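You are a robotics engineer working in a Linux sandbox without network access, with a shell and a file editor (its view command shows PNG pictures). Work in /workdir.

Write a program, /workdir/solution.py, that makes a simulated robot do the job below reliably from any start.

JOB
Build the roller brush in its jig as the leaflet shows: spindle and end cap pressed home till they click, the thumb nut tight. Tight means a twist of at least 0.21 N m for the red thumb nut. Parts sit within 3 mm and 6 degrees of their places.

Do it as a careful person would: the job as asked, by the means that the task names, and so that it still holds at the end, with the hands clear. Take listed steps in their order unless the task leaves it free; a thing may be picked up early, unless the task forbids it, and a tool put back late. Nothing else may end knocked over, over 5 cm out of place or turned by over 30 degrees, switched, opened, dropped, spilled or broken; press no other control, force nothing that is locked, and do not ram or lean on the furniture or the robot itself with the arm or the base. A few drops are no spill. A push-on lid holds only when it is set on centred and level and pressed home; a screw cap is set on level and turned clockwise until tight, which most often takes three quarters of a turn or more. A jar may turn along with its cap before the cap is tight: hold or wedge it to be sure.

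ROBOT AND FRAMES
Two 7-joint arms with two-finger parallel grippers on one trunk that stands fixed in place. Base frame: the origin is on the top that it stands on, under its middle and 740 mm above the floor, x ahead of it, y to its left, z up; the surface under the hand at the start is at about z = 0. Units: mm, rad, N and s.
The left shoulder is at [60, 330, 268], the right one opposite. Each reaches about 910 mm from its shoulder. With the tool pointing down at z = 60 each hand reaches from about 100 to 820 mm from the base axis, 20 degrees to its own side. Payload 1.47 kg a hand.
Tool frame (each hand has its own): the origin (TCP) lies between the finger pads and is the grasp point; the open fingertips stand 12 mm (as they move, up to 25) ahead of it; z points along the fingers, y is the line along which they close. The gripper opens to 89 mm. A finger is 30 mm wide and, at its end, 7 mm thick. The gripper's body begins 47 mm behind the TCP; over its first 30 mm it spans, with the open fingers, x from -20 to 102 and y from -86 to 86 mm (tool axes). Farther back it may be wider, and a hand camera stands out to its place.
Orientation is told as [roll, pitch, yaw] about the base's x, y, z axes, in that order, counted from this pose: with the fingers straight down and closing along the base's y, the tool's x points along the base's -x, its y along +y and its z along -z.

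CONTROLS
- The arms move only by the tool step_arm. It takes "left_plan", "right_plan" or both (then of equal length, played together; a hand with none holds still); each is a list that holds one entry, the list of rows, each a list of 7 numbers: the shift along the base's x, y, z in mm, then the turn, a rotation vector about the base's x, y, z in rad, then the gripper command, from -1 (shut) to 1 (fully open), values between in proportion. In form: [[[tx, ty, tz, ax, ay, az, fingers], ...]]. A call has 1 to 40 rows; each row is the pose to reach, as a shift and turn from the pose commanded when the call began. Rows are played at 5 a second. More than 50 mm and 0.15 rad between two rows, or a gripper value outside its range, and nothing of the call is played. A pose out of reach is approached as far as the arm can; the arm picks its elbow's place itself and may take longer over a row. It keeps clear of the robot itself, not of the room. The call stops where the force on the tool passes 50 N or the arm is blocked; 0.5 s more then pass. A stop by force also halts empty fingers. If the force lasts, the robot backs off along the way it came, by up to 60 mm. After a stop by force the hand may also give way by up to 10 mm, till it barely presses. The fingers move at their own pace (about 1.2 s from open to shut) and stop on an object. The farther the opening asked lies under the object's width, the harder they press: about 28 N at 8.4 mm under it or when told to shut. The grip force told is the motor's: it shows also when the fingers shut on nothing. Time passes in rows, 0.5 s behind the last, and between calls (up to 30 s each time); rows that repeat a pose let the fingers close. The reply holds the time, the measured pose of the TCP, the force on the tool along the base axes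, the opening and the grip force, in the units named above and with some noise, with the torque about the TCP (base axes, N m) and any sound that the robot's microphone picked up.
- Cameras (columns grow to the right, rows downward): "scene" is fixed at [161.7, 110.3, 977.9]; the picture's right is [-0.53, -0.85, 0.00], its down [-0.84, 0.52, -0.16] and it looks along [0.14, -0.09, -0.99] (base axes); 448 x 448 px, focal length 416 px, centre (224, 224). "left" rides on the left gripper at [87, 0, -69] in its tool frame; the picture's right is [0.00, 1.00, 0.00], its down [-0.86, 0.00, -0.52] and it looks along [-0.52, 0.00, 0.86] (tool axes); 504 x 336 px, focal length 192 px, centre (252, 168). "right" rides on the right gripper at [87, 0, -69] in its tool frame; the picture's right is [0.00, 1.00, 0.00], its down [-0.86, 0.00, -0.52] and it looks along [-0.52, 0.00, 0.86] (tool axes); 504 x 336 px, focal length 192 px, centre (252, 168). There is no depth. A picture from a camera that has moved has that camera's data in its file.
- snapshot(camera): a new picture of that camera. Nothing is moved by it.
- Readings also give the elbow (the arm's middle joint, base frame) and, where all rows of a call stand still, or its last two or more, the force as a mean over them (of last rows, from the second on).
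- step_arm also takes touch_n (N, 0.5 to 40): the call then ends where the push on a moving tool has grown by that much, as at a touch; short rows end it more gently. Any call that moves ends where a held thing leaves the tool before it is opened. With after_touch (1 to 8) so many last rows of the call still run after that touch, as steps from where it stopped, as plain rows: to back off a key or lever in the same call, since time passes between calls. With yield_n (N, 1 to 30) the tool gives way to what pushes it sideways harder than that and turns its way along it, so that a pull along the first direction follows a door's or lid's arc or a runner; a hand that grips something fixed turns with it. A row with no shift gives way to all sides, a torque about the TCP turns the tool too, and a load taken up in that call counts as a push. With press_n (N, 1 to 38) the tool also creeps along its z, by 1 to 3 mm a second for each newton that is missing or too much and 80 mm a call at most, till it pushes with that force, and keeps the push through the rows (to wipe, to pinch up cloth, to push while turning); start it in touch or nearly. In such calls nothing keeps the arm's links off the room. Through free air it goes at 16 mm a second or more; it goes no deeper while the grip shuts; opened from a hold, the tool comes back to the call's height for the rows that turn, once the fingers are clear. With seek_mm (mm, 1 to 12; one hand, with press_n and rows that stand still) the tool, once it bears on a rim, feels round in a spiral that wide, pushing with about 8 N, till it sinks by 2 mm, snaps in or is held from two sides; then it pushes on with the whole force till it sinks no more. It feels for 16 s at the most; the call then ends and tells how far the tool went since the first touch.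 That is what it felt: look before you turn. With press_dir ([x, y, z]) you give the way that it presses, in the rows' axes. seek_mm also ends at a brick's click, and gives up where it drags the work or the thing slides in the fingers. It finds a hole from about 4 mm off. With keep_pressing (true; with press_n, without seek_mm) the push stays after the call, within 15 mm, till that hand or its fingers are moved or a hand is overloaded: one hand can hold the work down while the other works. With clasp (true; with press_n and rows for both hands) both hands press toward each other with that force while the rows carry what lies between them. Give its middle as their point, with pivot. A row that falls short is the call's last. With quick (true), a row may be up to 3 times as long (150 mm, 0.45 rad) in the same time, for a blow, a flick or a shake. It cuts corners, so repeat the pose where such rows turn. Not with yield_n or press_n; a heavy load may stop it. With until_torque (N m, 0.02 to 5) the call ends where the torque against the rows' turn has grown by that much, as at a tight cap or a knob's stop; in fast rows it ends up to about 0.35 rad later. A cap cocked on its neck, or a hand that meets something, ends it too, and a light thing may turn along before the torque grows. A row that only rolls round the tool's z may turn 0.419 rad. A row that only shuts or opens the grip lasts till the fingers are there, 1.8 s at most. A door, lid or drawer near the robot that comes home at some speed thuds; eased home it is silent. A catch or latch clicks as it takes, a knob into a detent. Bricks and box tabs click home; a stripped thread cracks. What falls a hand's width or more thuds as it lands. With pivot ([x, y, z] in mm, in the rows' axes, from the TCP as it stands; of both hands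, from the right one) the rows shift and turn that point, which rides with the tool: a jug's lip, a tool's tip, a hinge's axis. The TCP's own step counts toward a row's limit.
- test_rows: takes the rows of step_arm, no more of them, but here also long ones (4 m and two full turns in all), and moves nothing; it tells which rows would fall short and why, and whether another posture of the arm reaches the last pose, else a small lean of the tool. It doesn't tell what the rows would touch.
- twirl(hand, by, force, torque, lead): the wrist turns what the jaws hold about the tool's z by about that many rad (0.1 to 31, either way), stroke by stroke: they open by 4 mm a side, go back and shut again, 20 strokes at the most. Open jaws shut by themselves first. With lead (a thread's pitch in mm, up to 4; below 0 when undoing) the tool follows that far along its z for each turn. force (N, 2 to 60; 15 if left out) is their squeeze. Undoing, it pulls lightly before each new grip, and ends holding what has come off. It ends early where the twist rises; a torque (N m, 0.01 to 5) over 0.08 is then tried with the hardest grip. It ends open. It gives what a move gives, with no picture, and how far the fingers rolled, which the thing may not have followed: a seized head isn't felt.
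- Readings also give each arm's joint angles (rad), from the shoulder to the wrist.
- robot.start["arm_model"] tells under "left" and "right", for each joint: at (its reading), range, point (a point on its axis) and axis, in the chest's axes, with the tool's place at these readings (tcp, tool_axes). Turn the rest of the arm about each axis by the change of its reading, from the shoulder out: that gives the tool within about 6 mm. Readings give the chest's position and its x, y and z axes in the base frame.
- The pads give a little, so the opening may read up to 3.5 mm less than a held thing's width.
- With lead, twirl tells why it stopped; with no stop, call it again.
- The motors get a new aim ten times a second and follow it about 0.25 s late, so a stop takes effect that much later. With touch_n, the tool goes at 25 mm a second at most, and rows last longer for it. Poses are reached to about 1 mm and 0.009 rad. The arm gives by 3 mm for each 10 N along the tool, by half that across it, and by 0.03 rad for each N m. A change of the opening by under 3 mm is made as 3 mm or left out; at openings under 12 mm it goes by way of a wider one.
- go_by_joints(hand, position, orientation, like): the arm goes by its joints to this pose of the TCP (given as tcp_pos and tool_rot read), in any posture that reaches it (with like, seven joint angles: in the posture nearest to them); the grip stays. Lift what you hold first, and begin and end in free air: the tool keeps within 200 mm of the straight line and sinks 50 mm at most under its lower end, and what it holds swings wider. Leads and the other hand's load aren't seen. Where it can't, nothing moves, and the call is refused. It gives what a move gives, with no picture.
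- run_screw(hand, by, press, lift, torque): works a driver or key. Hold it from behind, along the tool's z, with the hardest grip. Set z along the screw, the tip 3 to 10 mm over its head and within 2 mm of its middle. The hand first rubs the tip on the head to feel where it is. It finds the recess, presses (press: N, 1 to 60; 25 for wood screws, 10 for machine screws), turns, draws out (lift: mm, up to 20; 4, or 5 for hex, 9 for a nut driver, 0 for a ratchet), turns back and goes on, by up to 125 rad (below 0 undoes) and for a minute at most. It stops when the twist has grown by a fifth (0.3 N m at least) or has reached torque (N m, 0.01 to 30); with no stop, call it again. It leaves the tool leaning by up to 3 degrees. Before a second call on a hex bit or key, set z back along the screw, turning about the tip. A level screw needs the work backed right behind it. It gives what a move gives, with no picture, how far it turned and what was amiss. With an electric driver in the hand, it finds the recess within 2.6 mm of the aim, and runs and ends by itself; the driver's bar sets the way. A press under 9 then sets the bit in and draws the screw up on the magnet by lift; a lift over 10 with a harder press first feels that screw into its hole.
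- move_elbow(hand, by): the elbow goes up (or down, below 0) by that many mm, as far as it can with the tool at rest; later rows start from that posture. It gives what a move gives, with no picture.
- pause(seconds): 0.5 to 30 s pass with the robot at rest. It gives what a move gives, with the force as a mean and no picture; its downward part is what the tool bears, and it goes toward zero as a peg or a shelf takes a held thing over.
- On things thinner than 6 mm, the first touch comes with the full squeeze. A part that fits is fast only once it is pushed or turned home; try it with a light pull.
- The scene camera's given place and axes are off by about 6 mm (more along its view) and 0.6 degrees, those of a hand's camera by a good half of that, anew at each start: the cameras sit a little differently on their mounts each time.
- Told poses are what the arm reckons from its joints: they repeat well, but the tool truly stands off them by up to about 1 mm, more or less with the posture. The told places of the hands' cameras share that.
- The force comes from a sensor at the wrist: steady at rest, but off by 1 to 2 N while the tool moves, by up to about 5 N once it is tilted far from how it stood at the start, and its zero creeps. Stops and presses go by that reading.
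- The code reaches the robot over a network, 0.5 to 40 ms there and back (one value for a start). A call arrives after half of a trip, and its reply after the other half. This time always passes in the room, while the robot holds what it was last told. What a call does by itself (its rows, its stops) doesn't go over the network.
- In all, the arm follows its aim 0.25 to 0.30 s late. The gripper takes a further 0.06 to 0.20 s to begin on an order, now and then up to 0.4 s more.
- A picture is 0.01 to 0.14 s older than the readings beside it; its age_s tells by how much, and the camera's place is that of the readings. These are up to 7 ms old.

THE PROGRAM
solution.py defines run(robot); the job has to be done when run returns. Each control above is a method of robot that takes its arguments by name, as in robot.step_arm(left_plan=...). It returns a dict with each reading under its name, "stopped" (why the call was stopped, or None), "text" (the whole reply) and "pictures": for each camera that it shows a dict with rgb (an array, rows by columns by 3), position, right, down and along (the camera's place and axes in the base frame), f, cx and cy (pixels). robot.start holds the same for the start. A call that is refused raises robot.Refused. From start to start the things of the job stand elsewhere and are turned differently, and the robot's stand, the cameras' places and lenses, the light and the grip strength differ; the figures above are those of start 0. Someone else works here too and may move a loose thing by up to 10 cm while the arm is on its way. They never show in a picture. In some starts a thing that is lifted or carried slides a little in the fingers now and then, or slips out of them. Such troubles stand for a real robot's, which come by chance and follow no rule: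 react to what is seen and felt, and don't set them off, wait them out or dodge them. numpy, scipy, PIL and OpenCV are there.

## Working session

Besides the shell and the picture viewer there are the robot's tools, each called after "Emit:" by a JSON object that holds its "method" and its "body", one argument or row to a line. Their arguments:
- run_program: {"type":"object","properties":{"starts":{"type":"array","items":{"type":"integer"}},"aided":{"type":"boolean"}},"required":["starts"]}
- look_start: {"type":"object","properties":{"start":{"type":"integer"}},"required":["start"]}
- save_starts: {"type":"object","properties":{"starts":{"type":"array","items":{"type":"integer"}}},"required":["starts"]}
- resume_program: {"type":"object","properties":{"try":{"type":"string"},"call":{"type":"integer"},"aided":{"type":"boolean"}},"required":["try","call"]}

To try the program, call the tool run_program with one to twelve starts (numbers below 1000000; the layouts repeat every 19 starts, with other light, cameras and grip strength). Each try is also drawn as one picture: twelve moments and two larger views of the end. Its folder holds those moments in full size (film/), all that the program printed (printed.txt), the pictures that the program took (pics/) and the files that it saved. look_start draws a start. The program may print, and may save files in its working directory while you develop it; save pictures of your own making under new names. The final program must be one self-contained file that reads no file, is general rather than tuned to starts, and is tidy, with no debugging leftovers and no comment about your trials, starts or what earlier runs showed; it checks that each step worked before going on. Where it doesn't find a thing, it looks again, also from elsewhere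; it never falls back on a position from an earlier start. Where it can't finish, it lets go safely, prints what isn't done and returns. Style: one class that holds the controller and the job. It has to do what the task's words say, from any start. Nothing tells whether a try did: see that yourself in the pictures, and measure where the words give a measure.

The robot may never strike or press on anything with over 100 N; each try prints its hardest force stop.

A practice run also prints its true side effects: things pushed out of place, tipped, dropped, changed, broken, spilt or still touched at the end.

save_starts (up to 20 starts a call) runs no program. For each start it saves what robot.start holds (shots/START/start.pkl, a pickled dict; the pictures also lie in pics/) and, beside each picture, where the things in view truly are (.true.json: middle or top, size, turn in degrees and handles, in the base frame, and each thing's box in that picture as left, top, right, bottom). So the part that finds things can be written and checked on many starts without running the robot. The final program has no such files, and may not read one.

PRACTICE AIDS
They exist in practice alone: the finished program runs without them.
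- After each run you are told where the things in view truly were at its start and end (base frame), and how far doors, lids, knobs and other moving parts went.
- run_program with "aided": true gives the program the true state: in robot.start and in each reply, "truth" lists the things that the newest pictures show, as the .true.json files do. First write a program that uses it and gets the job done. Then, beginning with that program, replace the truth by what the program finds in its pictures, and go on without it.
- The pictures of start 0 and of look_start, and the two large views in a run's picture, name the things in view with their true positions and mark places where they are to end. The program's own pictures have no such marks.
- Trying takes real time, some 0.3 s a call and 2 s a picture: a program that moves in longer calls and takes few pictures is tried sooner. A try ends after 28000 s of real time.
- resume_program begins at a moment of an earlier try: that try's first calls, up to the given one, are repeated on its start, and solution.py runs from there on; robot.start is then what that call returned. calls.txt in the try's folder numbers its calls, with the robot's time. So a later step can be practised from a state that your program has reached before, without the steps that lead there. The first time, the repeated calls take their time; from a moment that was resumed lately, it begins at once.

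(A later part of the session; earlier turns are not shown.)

```bash
cd /workdir && sed -n 800,1170p solution.py
```

```text
    def plan_aside(self, hand, away):
        """The nearest free spot to which the held part can be taken by way of `away`, and the pose there."""
        lean = min(LEANS, key=lambda lean: abs(lean - away[4]))
        for spot in self.free_spots(self.holding, self.tcp(hand)):
            choices = self.grasps(self.holding, spot, [hand], (lean,))
            plan = self.reachable([choice for choice in choices if abs(choice[2][3] - away[3]) < 2.6], 6, [away])
            if plan:
                return spot, np.r_[spot - attitude(*plan[1][3:]) @ self.held, plan[1][3:]]
        raise Setback(f"there is no room to put the {self.holding} down")

    def set_aside(self, hand):
        """Puts the held part down where it can be taken upright; a spot that proves to be taken is left."""
        for _ in range(3):
            away = self.backed(self.pose(hand), 90 * (self.tcp(hand)[2] < 100))
            spot, pose = self.plan_aside(hand, away)
            self.go(hand, away, *self.route(hand, away, self.backed(pose, 90)), self.backed(pose, 35))
            self.nudge(hand, *(pose[:3] - self.tcp(hand) - [0, 0, 2]), touch=4)
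            if self.tcp(hand)[2] < pose[2] + 6:
                break
            self.clutter = np.vstack([self.clutter, spot + [0, 0, 20]])
        self.loose.append((self.holding, spot[:2]))
        self.release(hand)
        self.go(hand, self.backed(self.pose(hand), 90))

    def clear_round_jig(self):
        """Moves away the parts that the growing brush would shut in."""
        for name, xy in list(self.loose):
            if math.dist(xy, self.jig[:2]) < 75:
                self.set_aside(self.pick(name))

    def fetch(self, name):
        """Picks a part so that an upright hand that reaches the jig holds it; returns that hand."""
        for _ in range(3):
            hand = self.pick(name)
            if hand in self.socket and abs(self.pose(hand)[4]) < .1:
                return hand
            self.set_aside(hand)
        raise Setback(f"the {name} can't be taken upright")

    # ---------------------------------------------------------------- assembly

    def part(self, hand):
        """Where the middle of the held part's underside is."""
        return self.tcp(hand) + self.axes(hand) @ self.held

    def over_socket(self, hand, height, yaw):
        return np.r_[np.r_[self.socket[hand][:2], height] - attitude(yaw) @ self.held, yaw, 0]

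    def yaw_at_jig(self, hand, flat=None):
        """The yaw for work at the jig that is nearest to the present one; a flat at `flat` meets the socket's."""
        pose, socket = self.pose(hand), self.socket[hand]
        yaw = self.yaw_at(hand, socket, np.clip(self.turn_at(hand, socket, pose[3]), 1, 4.2))
        return yaw if flat is None else yaw + wrap(socket[2] - flat - (yaw - pose[3]), TAU / 6)

    def seat(self, name):
        """The height at which the underside of this part, the next in turn, comes to lie."""
        return CAP_SEAT if name == "cap" else self.stack_top

    def sag(self, view, name, place):
        """How far the held part has slid down the fingers, by the edges of its rims."""
        kind = KINDS[name]
        image = cv2.GaussianBlur(np.log(view["rgb"].astype(np.float32) + 8), (0, 0), .6)
        toward = math.atan2(*(view["position"] - place)[1::-1])
        arcs = [(kind.radius, kind.height, math.pi), (kind.radius, kind.height, 0), (kind.radius, 0, 0)]
        arcs += [(kind.bore, kind.height, 0), (kind.bore, kind.height, math.pi)] * (kind.bore > 0)
        drops, score = np.arange(-2, .6 * kind.height, .25), 0
        for radius, height, middle in arcs:
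            c, s = heading(toward + middle + np.linspace(-.85, .85, 25))
            z = place[2] + height - drops[:, None]
            inner, outer = (self.sample(view, image, place[0] + r * c, place[1] + r * s, z)
                            for r in (radius - .7, radius + .7))
            score += np.tanh(5 * np.linalg.norm(outer - inner, axis=2)).mean(1) / len(arcs)
        return drops[(score - .005 * abs(drops)).argmax()]

    def inspect(self, hand):
        """Measures how the part hangs in the fingers; returns the yaw of a flat of its hole, if it has one."""
        name, kind, view = self.holding, KINDS[self.holding], self.look(hand)
        sag = self.sag(view, name, self.part(hand))
        if sag > 1.5:
            self.held = self.held + [0, 0, sag]
        if kind.sides:
            return self.fit(view, self.part(hand) + [0, 0, kind.height], kind.bore, kind.sides, search=4)[1]
        return None

    def lower(self, hand, enough):
        """Lowers the held part on the spindle as far as the hand can follow, or at least to `enough`.

        Where it misses the tip, it feels for it. Where it sticks on the hexagon, the hand gives way
        sideways; a round hole is wrung to and fro, a six-sided one is turned till its flats fit.
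        """
        name, stacked = self.holding, self.holding in STACK
        goal = max(self.seat(name) + (1 if stacked else -3), PALM_CLEAR - self.held[2])
        enough = max(enough, goal + 4)
        rim = SPINDLE_TOP - 5 if stacked else enough
        wring = np.array([1, 2, 3, 4, 3, 2, 1, 0]) * (0 if KINDS[name].sides else .14)
        for twist in (0, .05, -.1, .17, -.24, .34, -.44, .6, -.76, 0):
            self.nudge(hand, z=goal - self.part(hand)[2], touch=9 if stacked else 5)
            if self.part(hand)[2] > rim:
                self.step(hand, np.zeros((3, 6)), press_n=8, seek_mm=4)
            elif self.part(hand)[2] > enough:
                self.press(hand, 7, turns=wring)
                self.nudge(hand, *GIVE * self.force(hand))
            if self.part(hand)[2] < enough:
                return
            if self.part(hand)[2] > HEX_TOP - 1:
                self.nudge(hand, z=4)
                self.nudge(hand, turn=twist)
            if self.part(hand)[2] > rim:
                self.aim(hand, .6)
        raise Setback(f"the {name} sticks")

    def put_on(self, name, enough):
        """Fetches a part and threads it on the spindle, as far as the hand can follow; returns the hand."""
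        hand, self.clicked = self.fetch(name), False
        if name == "bearing":
            self.nudge(hand, z=15, stride=5)
        self.travel(hand, self.over_socket(hand, SPINDLE_TOP + 20, self.yaw_at_jig(hand)), hold=1)
        flat = self.inspect(hand)
        self.go(hand, self.over_socket(hand, SPINDLE_TOP + 4, self.yaw_at_jig(hand, flat)), hold=1)
        self.aim(hand, .6 if name in STACK else .35)
        self.lower(hand, enough)
        return hand

    def shows(self, hand, name, underside):
        """Looks from above the jig whether this part is on the spindle at this height."""
        kind, socket = KINDS[name], self.socket[hand]
        self.travel(hand, [*socket[:2], TRAVEL_Z, self.yaw_at_jig(hand), 0], hold=1)
        view = self.study(self.look(hand))
        angles = math.atan2(*(socket - view["position"])[1::-1]) + np.linspace(.9, TAU - .9, 40)[:, None]
        radii = np.linspace(min(kind.bore + 3, kind.radius - 4), kind.radius - 2.5, 6)
        share = self.sample(view, self.coloured(view, name), socket[0] + radii * np.cos(angles),
                            socket[1] + radii * np.sin(angles), underside + kind.height).mean()
        return share > .5

    def swivel(self, hand, turns, **options):
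        """Turns the hand about the spindle through these angles; returns why it was stopped, or None."""
        pivot = [*map(float, self.socket[hand][:2] - self.tcp(hand)[:2]), 0]
        return self.step(hand, [[0, 0, 0, 0, 0, turn] for turn in turns], pivot=pivot, **options)

    def plan_reach_in(self, name):
        """A hand and a pose in which it leans past the spindle to the top ring, with room to swivel."""
        place = np.r_[self.jig[:2], self.stack_top + 2]
        points, choices = self.obstacles(place), []
        for cost, hand, pose, _ in self.grasps(name, place, self.socket, (RING_LEAN,)):
            pose[:2] += self.socket[hand][:2] - place[:2]
            swept = (pose + [0, 0, 0, turn, 0] for turn in (-.3, 0, .3))
            room = min(self.clearance(hand, each, self.opening(name), points) for each in swept)
            if .6 < self.turn_at(hand, pose, pose[3]) < TAU - .6:
                choices.append((cost, hand, pose, room))
        plan = self.reachable(choices, 5) or self.reachable(choices, 1)
        if plan is None:
            raise Setback(f"no hand reaches the {name} on the spindle")
        return plan

    def square_ring(self, name):
        """Turns the top ring to both ends of its play on the hexagon, and then to the middle."""
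        hand, pose = self.plan_reach_in(name)
        self.misses.append((hand, pose))
        self.gap[hand] = self.opening(name)
        self.travel(hand, self.backed(pose, 90))
        self.nudge(hand, *(pose[:3] - self.tcp(hand)), touch=6)
        if self.tcp(hand)[2] > pose[2] + 3:
            raise Setback(f"the {hand} hand didn't get down to the {name} on the spindle")
        self.grip(hand, 2 * KINDS[name].radius - 12)
        self.nudge(hand, z=1)
        ends = []
        for way in (1, -1):
            if "torque" in (self.swivel(hand, way * .014 * np.arange(1, 26), until_torque=.1) or ""):
                ends.append(self.pose(hand)[3])
        middle = np.mean(ends) if len(ends) == 2 else pose[3]
        self.swivel(hand, np.linspace(0, middle - self.pose(hand)[3], 5)[1:])
        self.nudge(hand, z=-1)
        felt = len(ends) == 2 and ends[0] - ends[1] > .17 and self.width(hand) > self.gap[hand] + 6
        self.grip(hand, self.opening(name))
        self.go(hand, self.backed(self.pose(hand), 90))
        if not felt:
            raise Setback(f"the play of the {name} wasn't felt")
        self.misses.pop()

    def stand_spindle(self, hand):
        """Lowers the held spindle into the hole under it and presses it down, tapping round about where it misses.

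        The first push also takes back what the spindle may have slid in the fingers.
        """
        start, self.clicked = self.tcp(hand)[:2], False
        self.nudge(hand, z=PALM_CLEAR - 8 - self.tcp(hand)[2], stride=2.5, touch=5)
        self.push_home(hand)
        for tap in range(1, 30):
            if self.clicked or self.tcp(hand)[2] < FOOT_IN:
                return
            rim, offset = self.tcp(hand)[2], 1.1 * math.sqrt(tap) * heading(2.4 * tap)
            self.nudge(hand, z=5)
            self.nudge(hand, *(start + offset - self.tcp(hand)[:2]))
            self.nudge(hand, z=-30, stride=2, touch=4)
            if self.tcp(hand)[2] < rim - 4:
                self.nudge(hand, *-offset / 2)
                self.push_home(hand)
        raise Setback("the spindle doesn't go into its hole")

    def seat_spindle(self):
        self.clear_round_jig()
        hand = self.pick("spindle")
        self.nudge(hand, z=30, stride=10)
        yaw = self.yaw_at_jig(hand, self.pose(hand)[3] + TAU / 4)
        self.travel(hand, self.over_socket(hand, KINDS["jig"].height + 60, yaw), hold=1)
        self.aim(hand)
        self.stand_spindle(hand)
        if not self.clicked:
            self.aim(hand)
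            self.push_home(hand)
        if not self.clicked:
            raise Setback("the spindle didn't click")
        self.release(hand)

    def put_back(self, hand):
        """Stands the held spindle in the block again."""
        self.travel(hand, self.taken_at + [0, 0, 80, 0, 0], hold=1)
        self.stand_spindle(hand)
        self.release(hand)

    def screw_nut(self):
        """Screws the nut down; it counts as tight once a fresh grip, too, is stopped by the torque."""
        hand = self.fitter = self.fitter or self.put_on("nut", THREAD_TOP + 3)
        stops = 0
        for _ in range(12):
            if not self.holding:
                self.gap[hand] = self.opening("nut")
                height = self.stack_top + 3.5  # the fingertips sink in each twirl and must not rub on the disc
                self.travel(hand, self.over_socket(hand, height, self.yaw_at_jig(hand)), hold=1)
                self.aim(hand, .6)
            self.holding, self.held = None, np.array([0, 0, KINDS["nut"].tips + tip_length(2 * KINDS["nut"].radius)])
            reply = self.call("twirl", hand=hand, by=9, force=15, torque=NUT_TORQUE, lead=NUT_PITCH)
            self.gap[hand] = self.opening("nut")
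            stops = stops + 1 if "torque asked" in (reply["stopped"] or "") else 0
            if stops == 2:
                return
        raise Setback("the nut didn't get tight")

    def press_cap(self):
        """Sets the cap on the bearing and presses it home with the shut fingertips."""
        hand = self.fitter = self.fitter or self.put_on("cap", CAP_SEAT + 4)
        if self.holding:
            self.release(hand)
        if not self.clicked:
            self.travel(hand, [*self.socket[hand][:2], SPINDLE_TOP + 45, self.yaw_at_jig(hand), 0])
            self.grip(hand, 0)
            self.nudge(hand, z=-25, stride=2.5, touch=4)
            self.push_home(hand)
        if not self.clicked:
            raise Setback("the cap didn't click")

    def mount_part(self, name):
        if name == "spindle":
            return self.seat_spindle()
        if name == "nut":
            self.screw_nut()
        elif name == "cap":
            self.press_cap()
        else:
            self.release(self.put_on(name, self.seat(name) + 2.5))
        if not self.shows(self.active, name, self.seat(name)):
            raise Setback(f"the {name} isn't in its place")

    # ---------------------------------------------------------------- the job

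    def find_jig(self):
        """Maps the table and has each arm that reaches the jig measure its socket."""
        for hand in SIDE:
            self.nudge(hand, z=PARK[hand][2] - self.tcp(hand)[2])
        for hand in SIDE:
            self.unwind(hand)
        views = self.photograph_table()
        found = self.spot(views, "jig")
        if not found or found[0][0] < .68:
            raise Setback("the jig isn't to be seen")
        self.jig = found[0][1]
        self.map_table(views)
        for hand in ("right", "left"):
            if self.polar(hand, self.jig)[0] < 620:
                self.calibrate(hand)
        if not self.socket:
            raise Setback("the jig's socket isn't to be seen")
        self.map_table(views)

    def let_go(self):
        """Draws the working hand back, puts down what it holds and parks it."""
        hand = self.active
        if hand is None:
            return
        if not self.holding:
            self.grip(hand, max(self.gap[hand], self.width(hand) + 12))
        if self.tcp(hand)[2] < TRAVEL_Z - 60:
            self.go(hand, self.backed(self.pose(hand), 60))
        if self.holding == "spindle":
            self.put_back(hand)
        elif self.holding:
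            self.set_aside(hand)
        pose = self.pose(hand)
        for inward in (0, 60, 120):
            above = np.r_[pose[:2] - inward * heading(self.polar(hand, pose)[1]), max(pose[2], TRAVEL_Z), pose[3:]]
            if self.reaches(hand, [above]):
                self.go(hand, above)
                break
        if self.reaches(hand, self.route(hand, self.pose(hand), PARK[hand])):
            self.park(hand)
        self.unwind(hand)
        self.active = None

    def recover(self, name):
        """Clears up after a setback; tells whether the part has come to its place all the same."""
        hand = self.active
        over_jig = hand in self.socket and math.dist(self.tcp(hand)[:2], self.socket[hand][:2]) < 12
        dropped_there = over_jig and not self.holding and name in STACK + ["bearing"]
        self.let_go()
        if dropped_there and self.shows(hand, name, self.seat(name)):
            return True
        if self.socket:
            self.survey()
        return False

    def persist(self, name):
        """Mounts the next part, clearing up and trying again after a setback; tells whether that worked."""
        for attempt in range(6):
            try:
                if not (attempt and self.recover(name)):
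                    if not self.socket:
                        self.find_jig()
                    self.mount_part(name)
                return True
            except (Setback, self.robot.Refused) as setback:
                print(f"Setback: {setback}.")
        return False

    def true_up(self, name):
        """Squares a ring to the spindle's flats, as it may have twisted while it slid down."""
        for attempt in range(3):
            try:
                if attempt:
                    self.let_go()
                    self.survey()
                return self.square_ring(name)
            except (Setback, self.robot.Refused) as setback:
                print(f"Setback: {setback}.")
        self.withdraw()
        print(f"The {name} ring is on the spindle, but not squared to its flats.")

    def withdraw(self):
        """Takes the hands clear; a part for which no other place is found is set down under the hand."""
        for attempt in range(3):
            try:
                if attempt == 2 and self.holding:
                    self.nudge(self.active, z=-self.tcp(self.active)[2], touch=4)
                    self.release(self.active)
                return self.let_go()
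            except (Setback, self.robot.Refused) as setback:
                print(f"Setback: {setback}.")

    def build(self):
        while self.todo and self.persist(self.todo[0]):
            name = self.todo.pop(0)
            if KINDS[name].sides:
                self.true_up(name)
            self.stack_top += KINDS[name].height * (name != "spindle")
            self.fitter = None
        self.withdraw()
        print(f"Not done. Still to be fitted: {', '.join(self.todo)}." if self.todo else "The brush is built.")


def run(robot):
    BrushBuilder(robot).build()
```

Emit:
{"method": "run_program", "body": {
  "starts": [200,201,202,203,204,205,206,207,208,209]
}}

```text
start 200: the program ran to its end; ended at 837 s after 452 calls; force stops 0; side effects: none; picture: runs/056_start200/film.png
truly, at the start (base frame, mm): guard disc middle [425.0, 158.0, 4.0], turned -114.0 degrees; green bristle ring middle [532.0, 319.0, 10.0], turned 170.0 degrees; brush spacer middle [347.0, -120.0, 5.0], turned -153.0 degrees; blue bristle ring middle [202.0, 199.0, 10.0], turned 176.0 degrees; brush spacer middle [292.0, -87.0, 5.0], turned -85.0 degrees; orange fin ring middle [273.0, 349.0, 10.0], turned -102.0 degrees; brush spacer middle [439.0, 76.0, 5.0], turned 62.0 degrees; blue bristle ring middle [336.0, 223.0, 10.0], turned 24.0 degrees; brush spacer middle [224.0, -75.0, 5.0], turned -6.0 degrees; green bristle ring middle [289.0, 6.0, 10.0], turned 170.0 degrees; guard disc middle [284.0, 98.0, 4.0], turned 8.0 degrees; ball bearing middle [503.0, -88.0, 40.0], turned -102.0 degrees; brush spindle middle [490.0, -147.0, 112.0], turned -102.0 degrees; red thumb nut middle [160.0, 48.0, 6.0], turned 107.0 degrees; black end cap middle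 [329.0, -175.0, 10.0], turned 171.0 degrees; dip tube middle [408.0, -350.0, 71.0], turned -90.0 degrees
truly, at the end (base frame, mm): guard disc middle [360.0, 10.0, 187.0], turned -116.0 degrees; green bristle ring middle [360.0, 10.0, 173.0], turned 148.0 degrees; brush spacer middle [360.0, 10.0, 128.0], turned -154.0 degrees; blue bristle ring middle [360.0, 10.0, 83.0], turned 149.0 degrees; brush spacer middle [360.0, 10.0, 98.0], turned -91.0 degrees; orange fin ring middle [360.0, 10.0, 113.0], turned -92.0 degrees; brush spacer middle [361.0, 10.0, 68.0], turned 56.0 degrees; blue bristle ring middle [360.0, 10.0, 143.0], turned 28.0 degrees; brush spacer middle [360.0, 10.0, 158.0], turned 3.0 degrees; green bristle ring middle [360.0, 10.0, 53.0], turned 149.0 degrees; guard disc middle [360.0, 10.0, 39.0], turned 9.0 degrees; ball bearing middle [360.0, 10.0, 206.0], turned -89.0 degrees; brush spindle middle [360.0, 10.0, 114.0], turned -91.0 degrees; red thumb nut middle [360.0, 10.0, 197.0], turned 74.0 degrees; black end cap middle [360.0, 10.0, 215.0], turned 170.0 degrees; dip tube middle [408.0, -350.0, 71.0], turned -90.0 degrees
Setback: the fingers didn't close on the blue.
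The brush is built.

start 201: the program ran to its end; ended at 872 s after 452 calls; force stops 0; side effects: none; picture: runs/056_start201/film.png
truly, at the start (base frame, mm): guard disc middle [400.0, 60.0, 4.0], turned 79.0 degrees; green bristle ring middle [324.0, 281.0, 10.0], turned 65.0 degrees; brush spacer middle [69.0, -241.0, 5.0], turned -147.0 degrees; blue bristle ring middle [23.0, 183.0, 10.0], turned 2.0 degrees; brush spacer middle [261.0, -142.0, 5.0], turned -36.0 degrees; orange fin ring middle [327.0, 423.0, 10.0], turned -7.0 degrees; brush spacer middle [434.0, -236.0, 5.0], turned -82.0 degrees; blue bristle ring middle [218.0, 109.0, 10.0], turned 123.0 degrees; brush spacer middle [116.0, 60.0, 5.0], turned -26.0 degrees; green bristle ring middle [359.0, 173.0, 10.0], turned 173.0 degrees; guard disc middle [327.0, -63.0, 4.0], turned -24.0 degrees; ball bearing middle [420.0, -105.0, 40.0], turned -90.0 degrees; brush spindle middle [420.0, -165.0, 112.0], turned -90.0 degrees; red thumb nut middle [206.0, -169.0, 6.0], turned -149.0 degrees; black end cap middle [321.0, -189.0, 10.0], turned -84.0 degrees; dip tube middle [358.0, -300.0, 71.0], turned -90.0 degrees
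truly, at the end (base frame, mm): guard disc middle [310.0, 60.0, 39.0], turned 76.0 degrees; green bristle ring middle [310.0, 60.0, 173.0], turned 89.0 degrees; blue bristle ring middle [310.0, 60.0, 143.0], turned 89.0 degrees; orange fin ring middle [310.0, 60.0, 113.0], turned -31.0 degrees; blue bristle ring middle [310.0, 60.0, 83.0], turned 149.0 degrees; green bristle ring middle [310.0, 60.0, 53.0], turned 149.0 degrees; guard disc middle [310.0, 60.0, 187.0], turned -25.0 degrees; ball bearing middle [310.0, 60.0, 206.0], turned -89.0 degrees; brush spindle middle [310.0, 60.0, 114.0], turned -90.0 degrees; red thumb nut middle [310.0, 60.0, 197.0], turned 171.0 degrees; black end cap middle [310.0, 60.0, 215.0], turned -84.0 degrees; green bottle middle [370.0, -390.0, 61.0], turned -90.0 degrees; blue bottle middle [290.0, -390.0, 61.0], turned -90.0 degrees; dip tube middle [358.0, -300.0, 71.0], turned -90.0 degrees; dip tube middle [415.0, -300.0, 71.0], turned -90.0 degrees; yellow bottle middle [450.0, -390.0, 61.0], turned -90.0 degrees
Setback: no hand reaches the spacer.
The brush is built.

start 202: the program ran to its end; ended at 1920 s after 1093 calls; force stops 1, the hardest at 50 N; side effects: none; picture: runs/056_start202/film.png
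truly, at the start (base frame, mm): guard disc middle [520.0, 240.0, 4.0], turned -173.0 degrees; green bristle ring middle [442.0, 132.0, 10.0], turned -48.0 degrees; brush spacer middle [288.0, -205.0, 5.0], turned -36.0 degrees; blue bristle ring middle [296.0, 56.0, 10.0], turned 4.0 degrees; brush spacer middle [146.0, -268.0, 5.0], turned -175.0 degrees; orange fin ring middle [246.0, 195.0, 10.0], turned 170.0 degrees; brush spacer middle [163.0, -17.0, 5.0], turned -148.0 degrees; blue bristle ring middle [251.0, -38.0, 10.0], turned 105.0 degrees; brush spacer middle [347.0, -232.0, 5.0], turned -65.0 degrees; green bristle ring middle [479.0, -65.0, 10.0], turned -1.0 degrees; guard disc middle [470.0, 33.0, 4.0], turned 59.0 degrees; ball bearing middle [470.0, -155.0, 40.0], turned -90.0 degrees; brush spindle middle [470.0, -215.0, 112.0], turned -90.0 degrees; red thumb nut middle [195.0, -194.0, 6.0], turned 26.0 degrees; black end cap middle [187.0, 52.0, 10.0], turned 99.0 degrees; dip tube middle [408.0, -350.0, 71.0], turned -90.0 degrees
truly, at the end (base frame, mm): guard disc middle [360.0, 10.0, 187.0], turned -175.0 degrees; green bristle ring middle [360.0, 10.0, 173.0], turned -32.0 degrees; brush spacer middle [360.0, 10.0, 98.0], turned -29.0 degrees; blue bristle ring middle [360.0, 10.0, 83.0], turned 29.0 degrees; brush spacer middle [360.0, 10.0, 158.0], turned -148.0 degrees; orange fin ring middle [360.0, 10.0, 113.0], turned 149.0 degrees; brush spacer middle [360.0, 10.0, 68.0], turned 168.0 degrees; blue bristle ring middle [360.0, 10.0, 143.0], turned 88.0 degrees; brush spacer middle [360.0, 11.0, 128.0], turned -63.0 degrees; green bristle ring middle [360.0, 10.0, 53.0], turned -31.0 degrees; guard disc middle [360.0, 10.0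, 39.0], turned 60.0 degrees; ball bearing middle [483.0, -117.0, 4.0], turned -113.0 degrees; brush spindle middle [360.0, 10.0, 114.0], turned -91.0 degrees; red thumb nut middle [360.0, 10.0, 197.0], turned -12.0 degrees; black end cap middle [187.0, 52.0, 10.0], turned 99.0 degrees; blue bottle middle [340.0, -440.0, 61.0], turned -90.0 degrees
Setback: the bearing slipped out of the fingers.
Setback: the right arm stopped: stopped in row 31 (right hand): the force on the tool passed its limit at 50 N (the readings are from after the stop); the commanded pose is now the measured one.
Setback: the bearing isn't where it was seen.
Setback: the bearing isn't where it was seen.
Setback: the bearing isn't where it was seen.
Setback: the bearing isn't where it was seen.
Not done. Still to be fitted: bearing, cap.

start 203: the program ran to its end; ended at 3249 s after 750 calls; force stops 0; side effects: none; picture: runs/056_start203/film.png
truly, at the start (base frame, mm): guard disc middle [442.0, 136.0, 4.0], turned -135.0 degrees; brush spacer middle [425.0, -233.0, 5.0], turned 87.0 degrees; blue bristle ring middle [306.0, 145.0, 10.0], turned 8.0 degrees; brush spacer middle [233.0, -30.0, 5.0], turned -4.0 degrees; orange fin ring middle [351.0, 51.0, 10.0], turned 146.0 degrees; brush spacer middle [480.0, 5.0, 5.0], turned 84.0 degrees; blue bristle ring middle [209.0, -200.0, 10.0], turned -3.0 degrees; green bristle ring middle [272.0, 300.0, 10.0], turned -51.0 degrees; guard disc middle [316.0, -146.0, 4.0], turned 158.0 degrees; ball bearing middle [409.0, -77.0, 40.0], turned -70.0 degrees; brush spindle middle [429.0, -133.0, 112.0], turned -70.0 degrees; black end cap middle [443.0, -322.0, 10.0], turned 109.0 degrees; spindle block middle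 [421.0, -110.0, 21.0], turned -70.0 degrees; roller brush leaflet middle [620.0, -37.0, 133.0], turned -90.0 degrees; dip tube middle [358.0, -400.0, 71.0], turned -90.0 degrees; dip tube middle [415.0, -400.0, 71.0], turned -90.0 degrees
truly, at the end (base frame, mm): guard disc middle [310.0, -40.0, 186.0], turned 131.0 degrees; green bristle ring middle [310.0, -40.0, 53.0], turned -150.0 degrees; brush spacer middle [310.0, -40.0, 127.0], turned 89.0 degrees; blue bristle ring middle [310.0, -40.0, 83.0], turned 31.0 degrees; brush spacer middle [310.0, -40.0, 68.0], turned -6.0 degrees; orange fin ring middle [310.0, -40.0, 113.0], turned 151.0 degrees; brush spacer middle [310.0, -40.0, 98.0], turned 67.0 degrees; blue bristle ring middle [310.0, -40.0, 142.0], turned -29.0 degrees; brush spacer middle [310.0, -40.0, 157.0], turned 91.0 degrees; green bristle ring middle [310.0, -40.0, 172.0], turned -38.0 degrees; guard disc middle [310.0, -40.0, 39.0], turned 150.0 degrees; ball bearing middle [409.0, -77.0, 40.0], turned -70.0 degrees; brush spindle middle [310.0, -40.0, 114.0], turned -90.0 degrees; red thumb nut middle [310.0, -39.0, 196.0], turned 141.0 degrees; black end cap middle [443.0, -322.0, 10.0], turned 109.0 degrees; dip tube middle [358.0, -400.0, 71.0], turned -90.0 degrees
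Setback: the fingers didn't close on the blue.
Setback: the blue slipped out of the fingers.
Setback: the nut slipped out of the fingers.
Setback: the nut didn't get tight.
Setback: the nut didn't get tight.
Setback: the nut didn't get tight.
Setback: the nut didn't get tight.
Setback: the nut didn't get tight.
Not done. Still to be fitted: nut, bearing, cap.

start 204: the program ran to its end; ended at 1016 s after 556 calls; force stops 3, the hardest at 52 N; side effects: none; picture: runs/056_start204/film.png
truly, at the start (base frame, mm): guard disc middle [143.0, 619.0, 4.0], turned -66.0 degrees; green bristle ring middle [174.0, 439.0, 10.0], turned -109.0 degrees; brush spacer middle [136.0, 143.0, 5.0], turned -64.0 degrees; blue bristle ring middle [385.0, 421.0, 10.0], turned 134.0 degrees; brush spacer middle [476.0, 274.0, 5.0], turned 102.0 degrees; orange fin ring middle [270.0, 496.0, 10.0], turned 81.0 degrees; brush spacer middle [231.0, 206.0, 5.0], turned 20.0 degrees; blue bristle ring middle [481.0, 382.0, 10.0], turned -69.0 degrees; brush spacer middle [493.0, 210.0, 5.0], turned 106.0 degrees; green bristle ring middle [551.0, 604.0, 10.0], turned -111.0 degrees; guard disc middle [429.0, 577.0, 4.0], turned 109.0 degrees; ball bearing middle [361.0, 108.0, 40.0], turned -103.0 degrees; brush spindle middle [348.0, 50.0, 112.0], turned -103.0 degrees; red thumb nut middle [182.0, 212.0, 6.0], turned -2.0 degrees; black end cap middle [261.0, 342.0, 10.0], turned 24.0 degrees; dip tube middle [465.0, -50.0, 71.0], turned -90.0 degrees
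truly, at the end (base frame, mm): guard disc middle [360.0, 310.0, 187.0], turned -66.0 degrees; green bristle ring middle [360.0, 310.0, 53.0], turned -90.0 degrees; brush spacer middle [360.0, 310.0, 158.0], turned -10.0 degrees; blue bristle ring middle [360.0, 310.0, 83.0], turned 149.0 degrees; brush spacer middle [360.0, 310.0, 68.0], turned 108.0 degrees; orange fin ring middle [360.0, 310.0, 113.0], turned 90.0 degrees; blue bristle ring middle [360.0, 310.0, 143.0], turned -150.0 degrees; brush spacer middle [360.0, 310.0, 128.0], turned 130.0 degrees; green bristle ring middle [360.0, 310.0, 173.0], turned -91.0 degrees; guard disc middle [360.0, 310.0, 39.0], turned 117.0 degrees; red thumb nut middle [360.0, 310.0, 197.0], turned -33.0 degrees; black end cap middle [360.0, 310.0, 215.0], turned 71.0 degrees; peg board middle [410.0, -595.0, 26.0], turned -90.0 degrees; sprayer leaflet middle [669.0, -350.0, 133.0], turned -90.0 degrees; roller brush leaflet middle [652.0, 318.0, 133.0], turned -93.0 degrees
Setback: the left arm stopped: stopped in row 1 (left hand): the force on the tool passed its limit at 50 N (the readings are from after the stop); the commanded pose is now the measured one.
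Setback: the fingers didn't close on the spacer.
Setback: the left arm stopped: stopped in row 1 (left hand): the arm was blocked (forearm on something outside); the commanded pose is now the measured one.
The brush is built.

start 205: the program ran to its end; ended at 872 s after 461 calls; force stops 0; side effects: none; picture: runs/056_start205/film.png
truly, at the start (base frame, mm): guard disc middle [430.0, 85.0, 4.0], turned 54.0 degrees; green bristle ring middle [367.0, -92.0, 10.0], turned 35.0 degrees; brush spacer middle [468.0, -74.0, 5.0], turned 97.0 degrees; blue bristle ring middle [188.0, 165.0, 10.0], turned -107.0 degrees; brush spacer middle [367.0, -264.0, 5.0], turned 44.0 degrees; orange fin ring middle [368.0, 262.0, 10.0], turned 5.0 degrees; brush spacer middle [320.0, -184.0, 5.0], turned 112.0 degrees; blue bristle ring middle [285.0, 116.0, 10.0], turned -92.0 degrees; brush spacer middle [205.0, -207.0, 5.0], turned -164.0 degrees; green bristle ring middle [502.0, 278.0, 10.0], turned -44.0 degrees; guard disc middle [490.0, 2.0, 4.0], turned 83.0 degrees; ball bearing middle [445.0, -200.0, 40.0], turned -80.0 degrees; brush spindle middle [456.0, -259.0, 112.0], turned -80.0 degrees; red thumb nut middle [167.0, -96.0, 6.0], turned 73.0 degrees; black end cap middle [166.0, -4.0, 10.0], turned 4.0 degrees; dip tube middle [408.0, -350.0, 71.0], turned -90.0 degrees
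truly, at the end (base frame, mm): guard disc middle [360.0, 10.0, 39.0], turned 69.0 degrees; green bristle ring middle [360.0, 10.0, 53.0], turned 30.0 degrees; brush spacer middle [360.0, 10.0, 68.0], turned 95.0 degrees; blue bristle ring middle [360.0, 10.0, 143.0], turned -150.0 degrees; brush spacer middle [360.0, 10.0, 158.0], turned 50.0 degrees; orange fin ring middle [360.0, 10.0, 113.0], turned 30.0 degrees; brush spacer middle [360.0, 10.0, 98.0], turned 112.0 degrees; blue bristle ring middle [360.0, 10.0, 83.0], turned -90.0 degrees; brush spacer middle [360.0, 10.0, 128.0], turned -155.0 degrees; green bristle ring middle [360.0, 10.0, 173.0], turned -30.0 degrees; guard disc middle [360.0, 10.0, 187.0], turned 82.0 degrees; ball bearing middle [360.0, 10.0, 206.0], turned -79.0 degrees; brush spindle middle [360.0, 10.0, 114.0], turned -90.0 degrees; red thumb nut middle [360.0, 10.0, 197.0], turned 55.0 degrees; black end cap middle [360.0, 10.0, 215.0], turned -49.0 degrees; dip tube middle [408.0, -350.0, 71.0], turned -90.0 degrees
Setback: the fingers didn't close on the spacer.
The brush is built.

start 206: the program ran to its end; ended at 759 s after 390 calls; force stops 0; side effects: none; picture: runs/056_start206/film.png
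truly, at the start (base frame, mm): guard disc middle [484.0, 405.0, 4.0], turned -23.0 degrees; green bristle ring middle [280.0, 404.0, 10.0], turned 56.0 degrees; brush spacer middle [202.0, 363.0, 5.0], turned 52.0 degrees; blue bristle ring middle [520.0, 483.0, 10.0], turned -90.0 degrees; brush spacer middle [303.0, 312.0, 5.0], turned -108.0 degrees; orange fin ring middle [447.0, 315.0, 10.0], turned -165.0 degrees; brush spacer middle [284.0, 108.0, 5.0], turned 32.0 degrees; blue bristle ring middle [275.0, 241.0, 10.0], turned -103.0 degrees; brush spacer middle [258.0, 16.0, 5.0], turned -170.0 degrees; green bristle ring middle [465.0, 141.0, 10.0], turned -75.0 degrees; guard disc middle [368.0, 43.0, 4.0], turned 63.0 degrees; ball bearing middle [483.0, -50.0, 40.0], turned -106.0 degrees; brush spindle middle [466.0, -108.0, 112.0], turned -106.0 degrees; red thumb nut middle [184.0, -40.0, 6.0], turned -55.0 degrees; black end cap middle [368.0, -38.0, 10.0], turned 86.0 degrees; dip tube middle [408.0, -200.0, 71.0], turned -90.0 degrees
truly, at the end (base frame, mm): guard disc middle [360.0, 160.0, 187.0], turned -25.0 degrees; green bristle ring middle [360.0, 160.0, 173.0], turned 29.0 degrees; brush spacer middle [360.0, 160.0, 158.0], turned 73.0 degrees; blue bristle ring middle [360.0, 160.0, 143.0], turned -91.0 degrees; brush spacer middle [360.0, 160.0, 98.0], turned -106.0 degrees; orange fin ring middle [360.0, 160.0, 113.0], turned -151.0 degrees; brush spacer middle [360.0, 160.0, 68.0], turned 41.0 degrees; blue bristle ring middle [360.0, 160.0, 83.0], turned -91.0 degrees; brush spacer middle [360.0, 160.0, 128.0], turned -135.0 degrees; green bristle ring middle [360.0, 160.0, 53.0], turned -91.0 degrees; guard disc middle [360.0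, 160.0, 39.0], turned 62.0 degrees; brush spindle middle [360.0, 160.0, 114.0], turned -90.0 degrees; red thumb nut middle [360.0, 160.0, 197.0], turned -96.0 degrees; black end cap middle [360.0, 160.0, 215.0], turned 84.0 degrees; blue neck ring middle [255.0, -404.0, 5.0], turned -90.0 degrees; blue bottle middle [340.0, -290.0, 61.0], turned -90.0 degrees
The brush is built.

start 207: the program ran to its end; ended at 818 s after 429 calls; force stops 0; side effects: none; picture: runs/056_start207/film.png
truly, at the start (base frame, mm): guard disc middle [340.0, 302.0, 4.0], turned 46.0 degrees; green bristle ring middle [143.0, 68.0, 10.0], turned -52.0 degrees; brush spacer middle [460.0, 23.0, 5.0], turned -158.0 degrees; blue bristle ring middle [51.0, 143.0, 10.0], turned -124.0 degrees; brush spacer middle [270.0, -285.0, 5.0], turned -155.0 degrees; orange fin ring middle [431.0, 158.0, 10.0], turned -113.0 degrees; brush spacer middle [346.0, -280.0, 5.0], turned 47.0 degrees; blue bristle ring middle [234.0, -149.0, 10.0], turned 91.0 degrees; brush spacer middle [246.0, -59.0, 5.0], turned 8.0 degrees; green bristle ring middle [262.0, 126.0, 10.0], turned -138.0 degrees; guard disc middle [133.0, -86.0, 4.0], turned -114.0 degrees; ball bearing middle [453.0, -139.0, 40.0], turned -87.0 degrees; brush spindle middle [456.0, -199.0, 112.0], turned -87.0 degrees; red thumb nut middle [328.0, 57.0, 6.0], turned -3.0 degrees; black end cap middle [157.0, -188.0, 10.0], turned -34.0 degrees; roller brush leaflet middle [619.0, -40.0, 133.0], turned -90.0 degrees
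truly, at the end (base frame, mm): guard disc middle [310.0, -40.0, 187.0], turned 46.0 degrees; green bristle ring middle [310.0, -40.0, 173.0], turned -30.0 degrees; blue bristle ring middle [310.0, -40.0, 143.0], turned -150.0 degrees; orange fin ring middle [310.0, -40.0, 113.0], turned -89.0 degrees; blue bristle ring middle [310.0, -40.0, 83.0], turned 91.0 degrees; green bristle ring middle [310.0, -40.0, 53.0], turned -149.0 degrees; guard disc middle [310.0, -39.0, 39.0], turned -118.0 degrees; red thumb nut middle [310.0, -40.0, 197.0], turned -63.0 degrees; black end cap middle [310.0, -40.0, 215.0], turned -31.0 degrees; dip tube middle [358.0, -400.0, 71.0], turned -90.0 degrees; dip tube middle [415.0, -400.0, 71.0], turned -90.0 degrees; green bottle middle [370.0, -490.0, 61.0], turned -90.0 degrees; blue bottle middle [290.0, -490.0, 61.0], turned -90.0 degrees; dip tube middle [472.0, -400.0, 71.0], turned -90.0 degrees; tube stand middle [415.0, -400.0, 61.0], turned -90.0 degrees; yellow bottle middle [450.0, -490.0, 61.0], turned -90.0 degrees
The brush is built.

start 208: the program ran to its end; ended at 877 s after 467 calls; force stops 0; side effects: none; picture: runs/056_start208/film.png
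truly, at the start (base frame, mm): guard disc middle [281.0, 257.0, 4.0], turned 5.0 degrees; green bristle ring middle [142.0, 238.0, 10.0], turned 172.0 degrees; brush spacer middle [231.0, 99.0, 5.0], turned 111.0 degrees; blue bristle ring middle [282.0, 475.0, 10.0], turned -100.0 degrees; brush spacer middle [143.0, 171.0, 5.0], turned -9.0 degrees; orange fin ring middle [414.0, 188.0, 10.0], turned -77.0 degrees; brush spacer middle [436.0, -24.0, 5.0], turned 50.0 degrees; blue bristle ring middle [539.0, 387.0, 10.0], turned 151.0 degrees; brush spacer middle [186.0, -132.0, 5.0], turned 52.0 degrees; green bristle ring middle [451.0, 286.0, 10.0], turned -125.0 degrees; guard disc middle [202.0, 13.0, 4.0], turned 118.0 degrees; ball bearing middle [354.0, -108.0, 40.0], turned -91.0 degrees; brush spindle middle [353.0, -168.0, 112.0], turned -91.0 degrees; red thumb nut middle [405.0, 65.0, 6.0], turned -2.0 degrees; black end cap middle [233.0, 166.0, 10.0], turned 93.0 degrees; roller brush leaflet middle [619.0, 110.0, 133.0], turned -90.0 degrees
truly, at the end (base frame, mm): guard disc middle [310.0, 110.0, 187.0], turned 1.0 degrees; green bristle ring middle [310.0, 110.0, 53.0], turned -150.0 degrees; blue bristle ring middle [310.0, 110.0, 143.0], turned -90.0 degrees; orange fin ring middle [310.0, 110.0, 113.0], turned -90.0 degrees; blue bristle ring middle [310.0, 110.0, 83.0], turned 150.0 degrees; green bristle ring middle [310.0, 110.0, 173.0], turned -90.0 degrees; guard disc middle [310.0, 110.0, 39.0], turned 92.0 degrees; ball bearing middle [310.0, 110.0, 206.0], turned -64.0 degrees; brush spindle middle [310.0, 110.0, 114.0], turned -90.0 degrees; red thumb nut middle [310.0, 110.0, 197.0], turned -36.0 degrees; black end cap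 middle [310.0, 110.0, 215.0], turned 94.0 degrees; green bottle middle [370.0, -340.0, 61.0], turned -90.0 degrees; blue bottle middle [290.0, -340.0, 61.0], turned -90.0 degrees; dip tube middle [358.0, -250.0, 71.0], turned -90.0 degrees; yellow bottle middle [450.0, -340.0, 61.0], turned -90.0 degrees; dip tube middle [415.0, -250.0, 71.0], turned -90.0 degrees
Setback: the bearing slipped out of the fingers.
The brush is built.

start 209: the program ran to its end; ended at 898 s after 461 calls; force stops 0; side effects: none; picture: runs/056_start209/film.png
truly, at the start (base frame, mm): guard disc middle [509.0, 32.0, 4.0], turned -91.0 degrees; green bristle ring middle [210.0, -161.0, 10.0], turned 121.0 degrees; brush spacer middle [122.0, 50.0, 5.0], turned 31.0 degrees; blue bristle ring middle [432.0, -10.0, 10.0], turned 158.0 degrees; brush spacer middle [225.0, -298.0, 5.0], turned 105.0 degrees; orange fin ring middle [118.0, 208.0, 10.0], turned -170.0 degrees; brush spacer middle [267.0, 118.0, 5.0], turned -105.0 degrees; blue bristle ring middle [427.0, 127.0, 10.0], turned 174.0 degrees; brush spacer middle [510.0, -108.0, 5.0], turned -174.0 degrees; green bristle ring middle [320.0, 285.0, 10.0], turned 32.0 degrees; guard disc middle [274.0, 17.0, 4.0], turned 4.0 degrees; ball bearing middle [381.0, -149.0, 40.0], turned -103.0 degrees; brush spindle middle [367.0, -207.0, 112.0], turned -103.0 degrees; red thumb nut middle [270.0, -84.0, 6.0], turned 127.0 degrees; black end cap middle [131.0, -209.0, 10.0], turned 51.0 degrees; spindle block middle [373.0, -183.0, 21.0], turned -103.0 degrees
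truly, at the end (base frame, mm): guard disc middle [360.0, 10.0, 187.0], turned -111.0 degrees; green bristle ring middle [360.0, 10.0, 53.0], turned 149.0 degrees; brush spacer middle [360.0, 10.0, 128.0], turned 55.0 degrees; blue bristle ring middle [360.0, 10.0, 83.0], turned 149.0 degrees; brush spacer middle [360.0, 10.0, 158.0], turned 164.0 degrees; orange fin ring middle [360.0, 10.0, 113.0], turned -151.0 degrees; brush spacer middle [360.0, 10.0, 68.0], turned -95.0 degrees; blue bristle ring middle [360.0, 10.0, 143.0], turned 149.0 degrees; brush spacer middle [360.0, 10.0, 98.0], turned -128.0 degrees; green bristle ring middle [360.0, 10.0, 173.0], turned 29.0 degrees; guard disc middle [360.0, 10.0, 39.0], turned 16.0 degrees; red thumb nut middle [360.0, 10.0, 197.0], turned 108.0 degrees; black end cap middle [360.0, 10.0, 215.0], turned 43.0 degrees; dip tube middle [408.0, -350.0, 71.0], turned -90.0 degrees; blue bottle middle [340.0, -440.0, 61.0], turned -90.0 degrees; green bottle middle [420.0, -440.0, 61.0], turned -90.0 degrees
The brush is built.
```

```bash
cd /workdir && ls && ls runs | tail -15 && ls runs/056_start202 && wc -l runs/056_start20[234]/calls.txt && head -c 1500 runs/056_start202/calls.txt; cat mkres.py; cat dev.py; cat r2.py
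```

```text
b2.py
base.py
cal0r.npy
cal1.py
core.py
d1.py
dev.py
e1.py
e2.py
e3.py
e30.py
e31.py
e32.py
e33.py
e34.py
e4.py
e5.py
e6.py
e7.py
e8.py
e9.py
ed.py
final.py
fingers.pkl
h1.py
h10.py
h11.py
h12.py
h13.py
h14.py
h15.py
h16.py
h17.py
h18.py
h19.py
h2.py
h20.py
h21.py
h22.py
h23.py
h24.py
h25.py
h26.py
h27.py
h28.py
h29.py
h3.py
h30.py
h31.py
h32.py
h32b.py
h33.py
h34.py
h4.py
h5.py
h6.py
h7.py
h8.py
h9.py
k1.py
k10.py
k2.py
k3.py
k4.py
k5.py
k5_0.pkl
k5_1.pkl
k6.py
k7.py
k8.py
k9.py
lg.sh
lint.py
m3.py
m4.py
m5.py
m6.py
m7.py
mk.py
mkres.py
off.py
old
p1.py
p2.py
p3.py
p4.py
pics
r1.py
r2.py
r3.py
runs
shots
sights.pkl
sights0.pkl
sights1.pkl
solution.py
start0
t1.py
t2.py
t3.py
t4.py
t5.py
t6.py
t7.py
t8.py
util.py
v
x1.py
052_start7
053_start6
054_start6
055_start195
055_start196
056_start200
056_start201
056_start202
056_start203
056_start204
056_start205
056_start206
056_start207
056_start208
056_start209
calls.txt
film
film.png
pics
printed.txt
solution.py
 1093 runs/056_start202/calls.txt
  750 runs/056_start203/calls.txt
  556 runs/056_start204/calls.txt
 2399 total
1 1.3 s step_arm
2 2.1 s step_arm
3 4.1 s go_by_joints
4 6.4 s go_by_joints
5 7.1 s step_arm
6 8.7 s step_arm
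7 8.7 s snapshot
8 10.3 s step_arm
9 10.3 s snapshot
10 12.5 s step_arm
11 12.5 s snapshot
12 14.5 s step_arm
13 14.5 s snapshot
14 15.5 s step_arm
15 18.2 s step_arm
16 20.6 s step_arm
17 20.6 s snapshot
18 22.2 s step_arm
19 22.2 s snapshot
20 24.4 s step_arm
21 24.4 s snapshot
22 26.0 s step_arm
23 26.0 s snapshot
24 33.3 s step_arm
25 33.4 s test_rows
26 38.9 s step_arm
27 40.5 s step_arm
28 40.5 s snapshot
29 41.7 s step_arm
30 41.7 s snapshot
31 43.3 s step_arm
32 43.4 s snapshot
33 43.4 s test_rows
34 46.8 s step_arm
35 48.8 s step_arm
36 48.8 s snapshot
37 48.8 s test_rows
38 52.9 s step_arm
39 54.1 s step_arm
40 54.1 s snapshot
41 55.5 s step_arm
42 55.5 s snapshot
43 56.9 s step_arm
44 57.0 s snapshot
45 58.4 s step_arm
46 58.4 s snapshot
47 59.2 s step_arm
48 63.9 s step_arm
49 64.0 s test_rows
50 68.1 s step_arm
51 69.7 s step_arm
52 69.7 s snapshot
53 70.9 s step_arm
54 71.0 s snapshot
55 72.6 s step_arm
56 72.6 s snapshot
57 72.7 s test_rows
58 76.0 s step_arm
59 78.0 s step_arm
60 78.0 s snapshot
61 78.1 s test_rows
62 82.0 s step_arm
63 83.2 s step_arm
64 83.2 s snapshot
65 84.7 s step_arm
66 84.7 s snapshot
67 86.1 s step_arm
68 86.1 s snapshot
69 87.3 s step_arm
70 87.3 s snapshot
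71 96.7 s step_arm
72 96.7 s test_rows
73 99.3 s step_arm
74 99.3 s snapshot
75 100.4 s step_arm
76 102.7 s step_arm
77 102.7 s snapshot
78 104.1 s step_arm
79 105.3 s stepimport pickle,sys,base64
st=pickle.load(open(sys.argv[1]+'/state.pkl','rb'))
keep={k:st[k] for k in('mount','table_tint','jig','socket','block')}
src=open('core.py').read()+open('dev.py').read()+'import base64\nSTATE=pickle.loads(base64.b64decode(%r))\n'%base64.b64encode(pickle.dumps(keep))+open(sys.argv[2]).read()
open('solution.py','w').write(src)
import pickle
np.set_printoptions(suppress=True, linewidth=200)
class Dev(BrushBuilder):
    def __init__(s, robot):
        super().__init__(robot); s.shots=[]; s.log=open('log.txt','w')
    def note(s,*w):
        print('%6.1f'%s.now['time_s'],*w,file=s.log,flush=True)
    def look(s,hand,tag=''):
        v=super().look(hand,tag)
        s.shots.append(dict({k:x for k,x in v.items() if k not in('light','tint')},tag=tag,time=s.now['time_s'],truth=s.now.get('truth'),mount=s.mount[hand].copy(),table=s.table_tint.get(hand)))
        return v
    def save(s):
        pickle.dump(s.shots,open('shots.pkl','wb'))
        pickle.dump({k:v for k,v in s.__dict__.items() if k not in('robot','log','shots','now')},open('state.pkl','wb'))
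    def recover(s,name):
        s.note('TEXT',s.now['text'][-400:].replace('\n',' | '))
        s.look(s.active or 'left','setback'); s.save()
        return super().recover(name)
    def go(s,hand,*a,**k):
        try: super().go(hand,*a,**k)
        finally:
            e=np.array(s.now[hand+'_elbow']); 
            if e[2]<470: s.note('ELBOW',hand,e,s.pose(hand).round(2),s.now[hand+'_joint angles'])
def run(robot):
    b=Dev(robot)
    try: b.build()
    finally: b.save()
```

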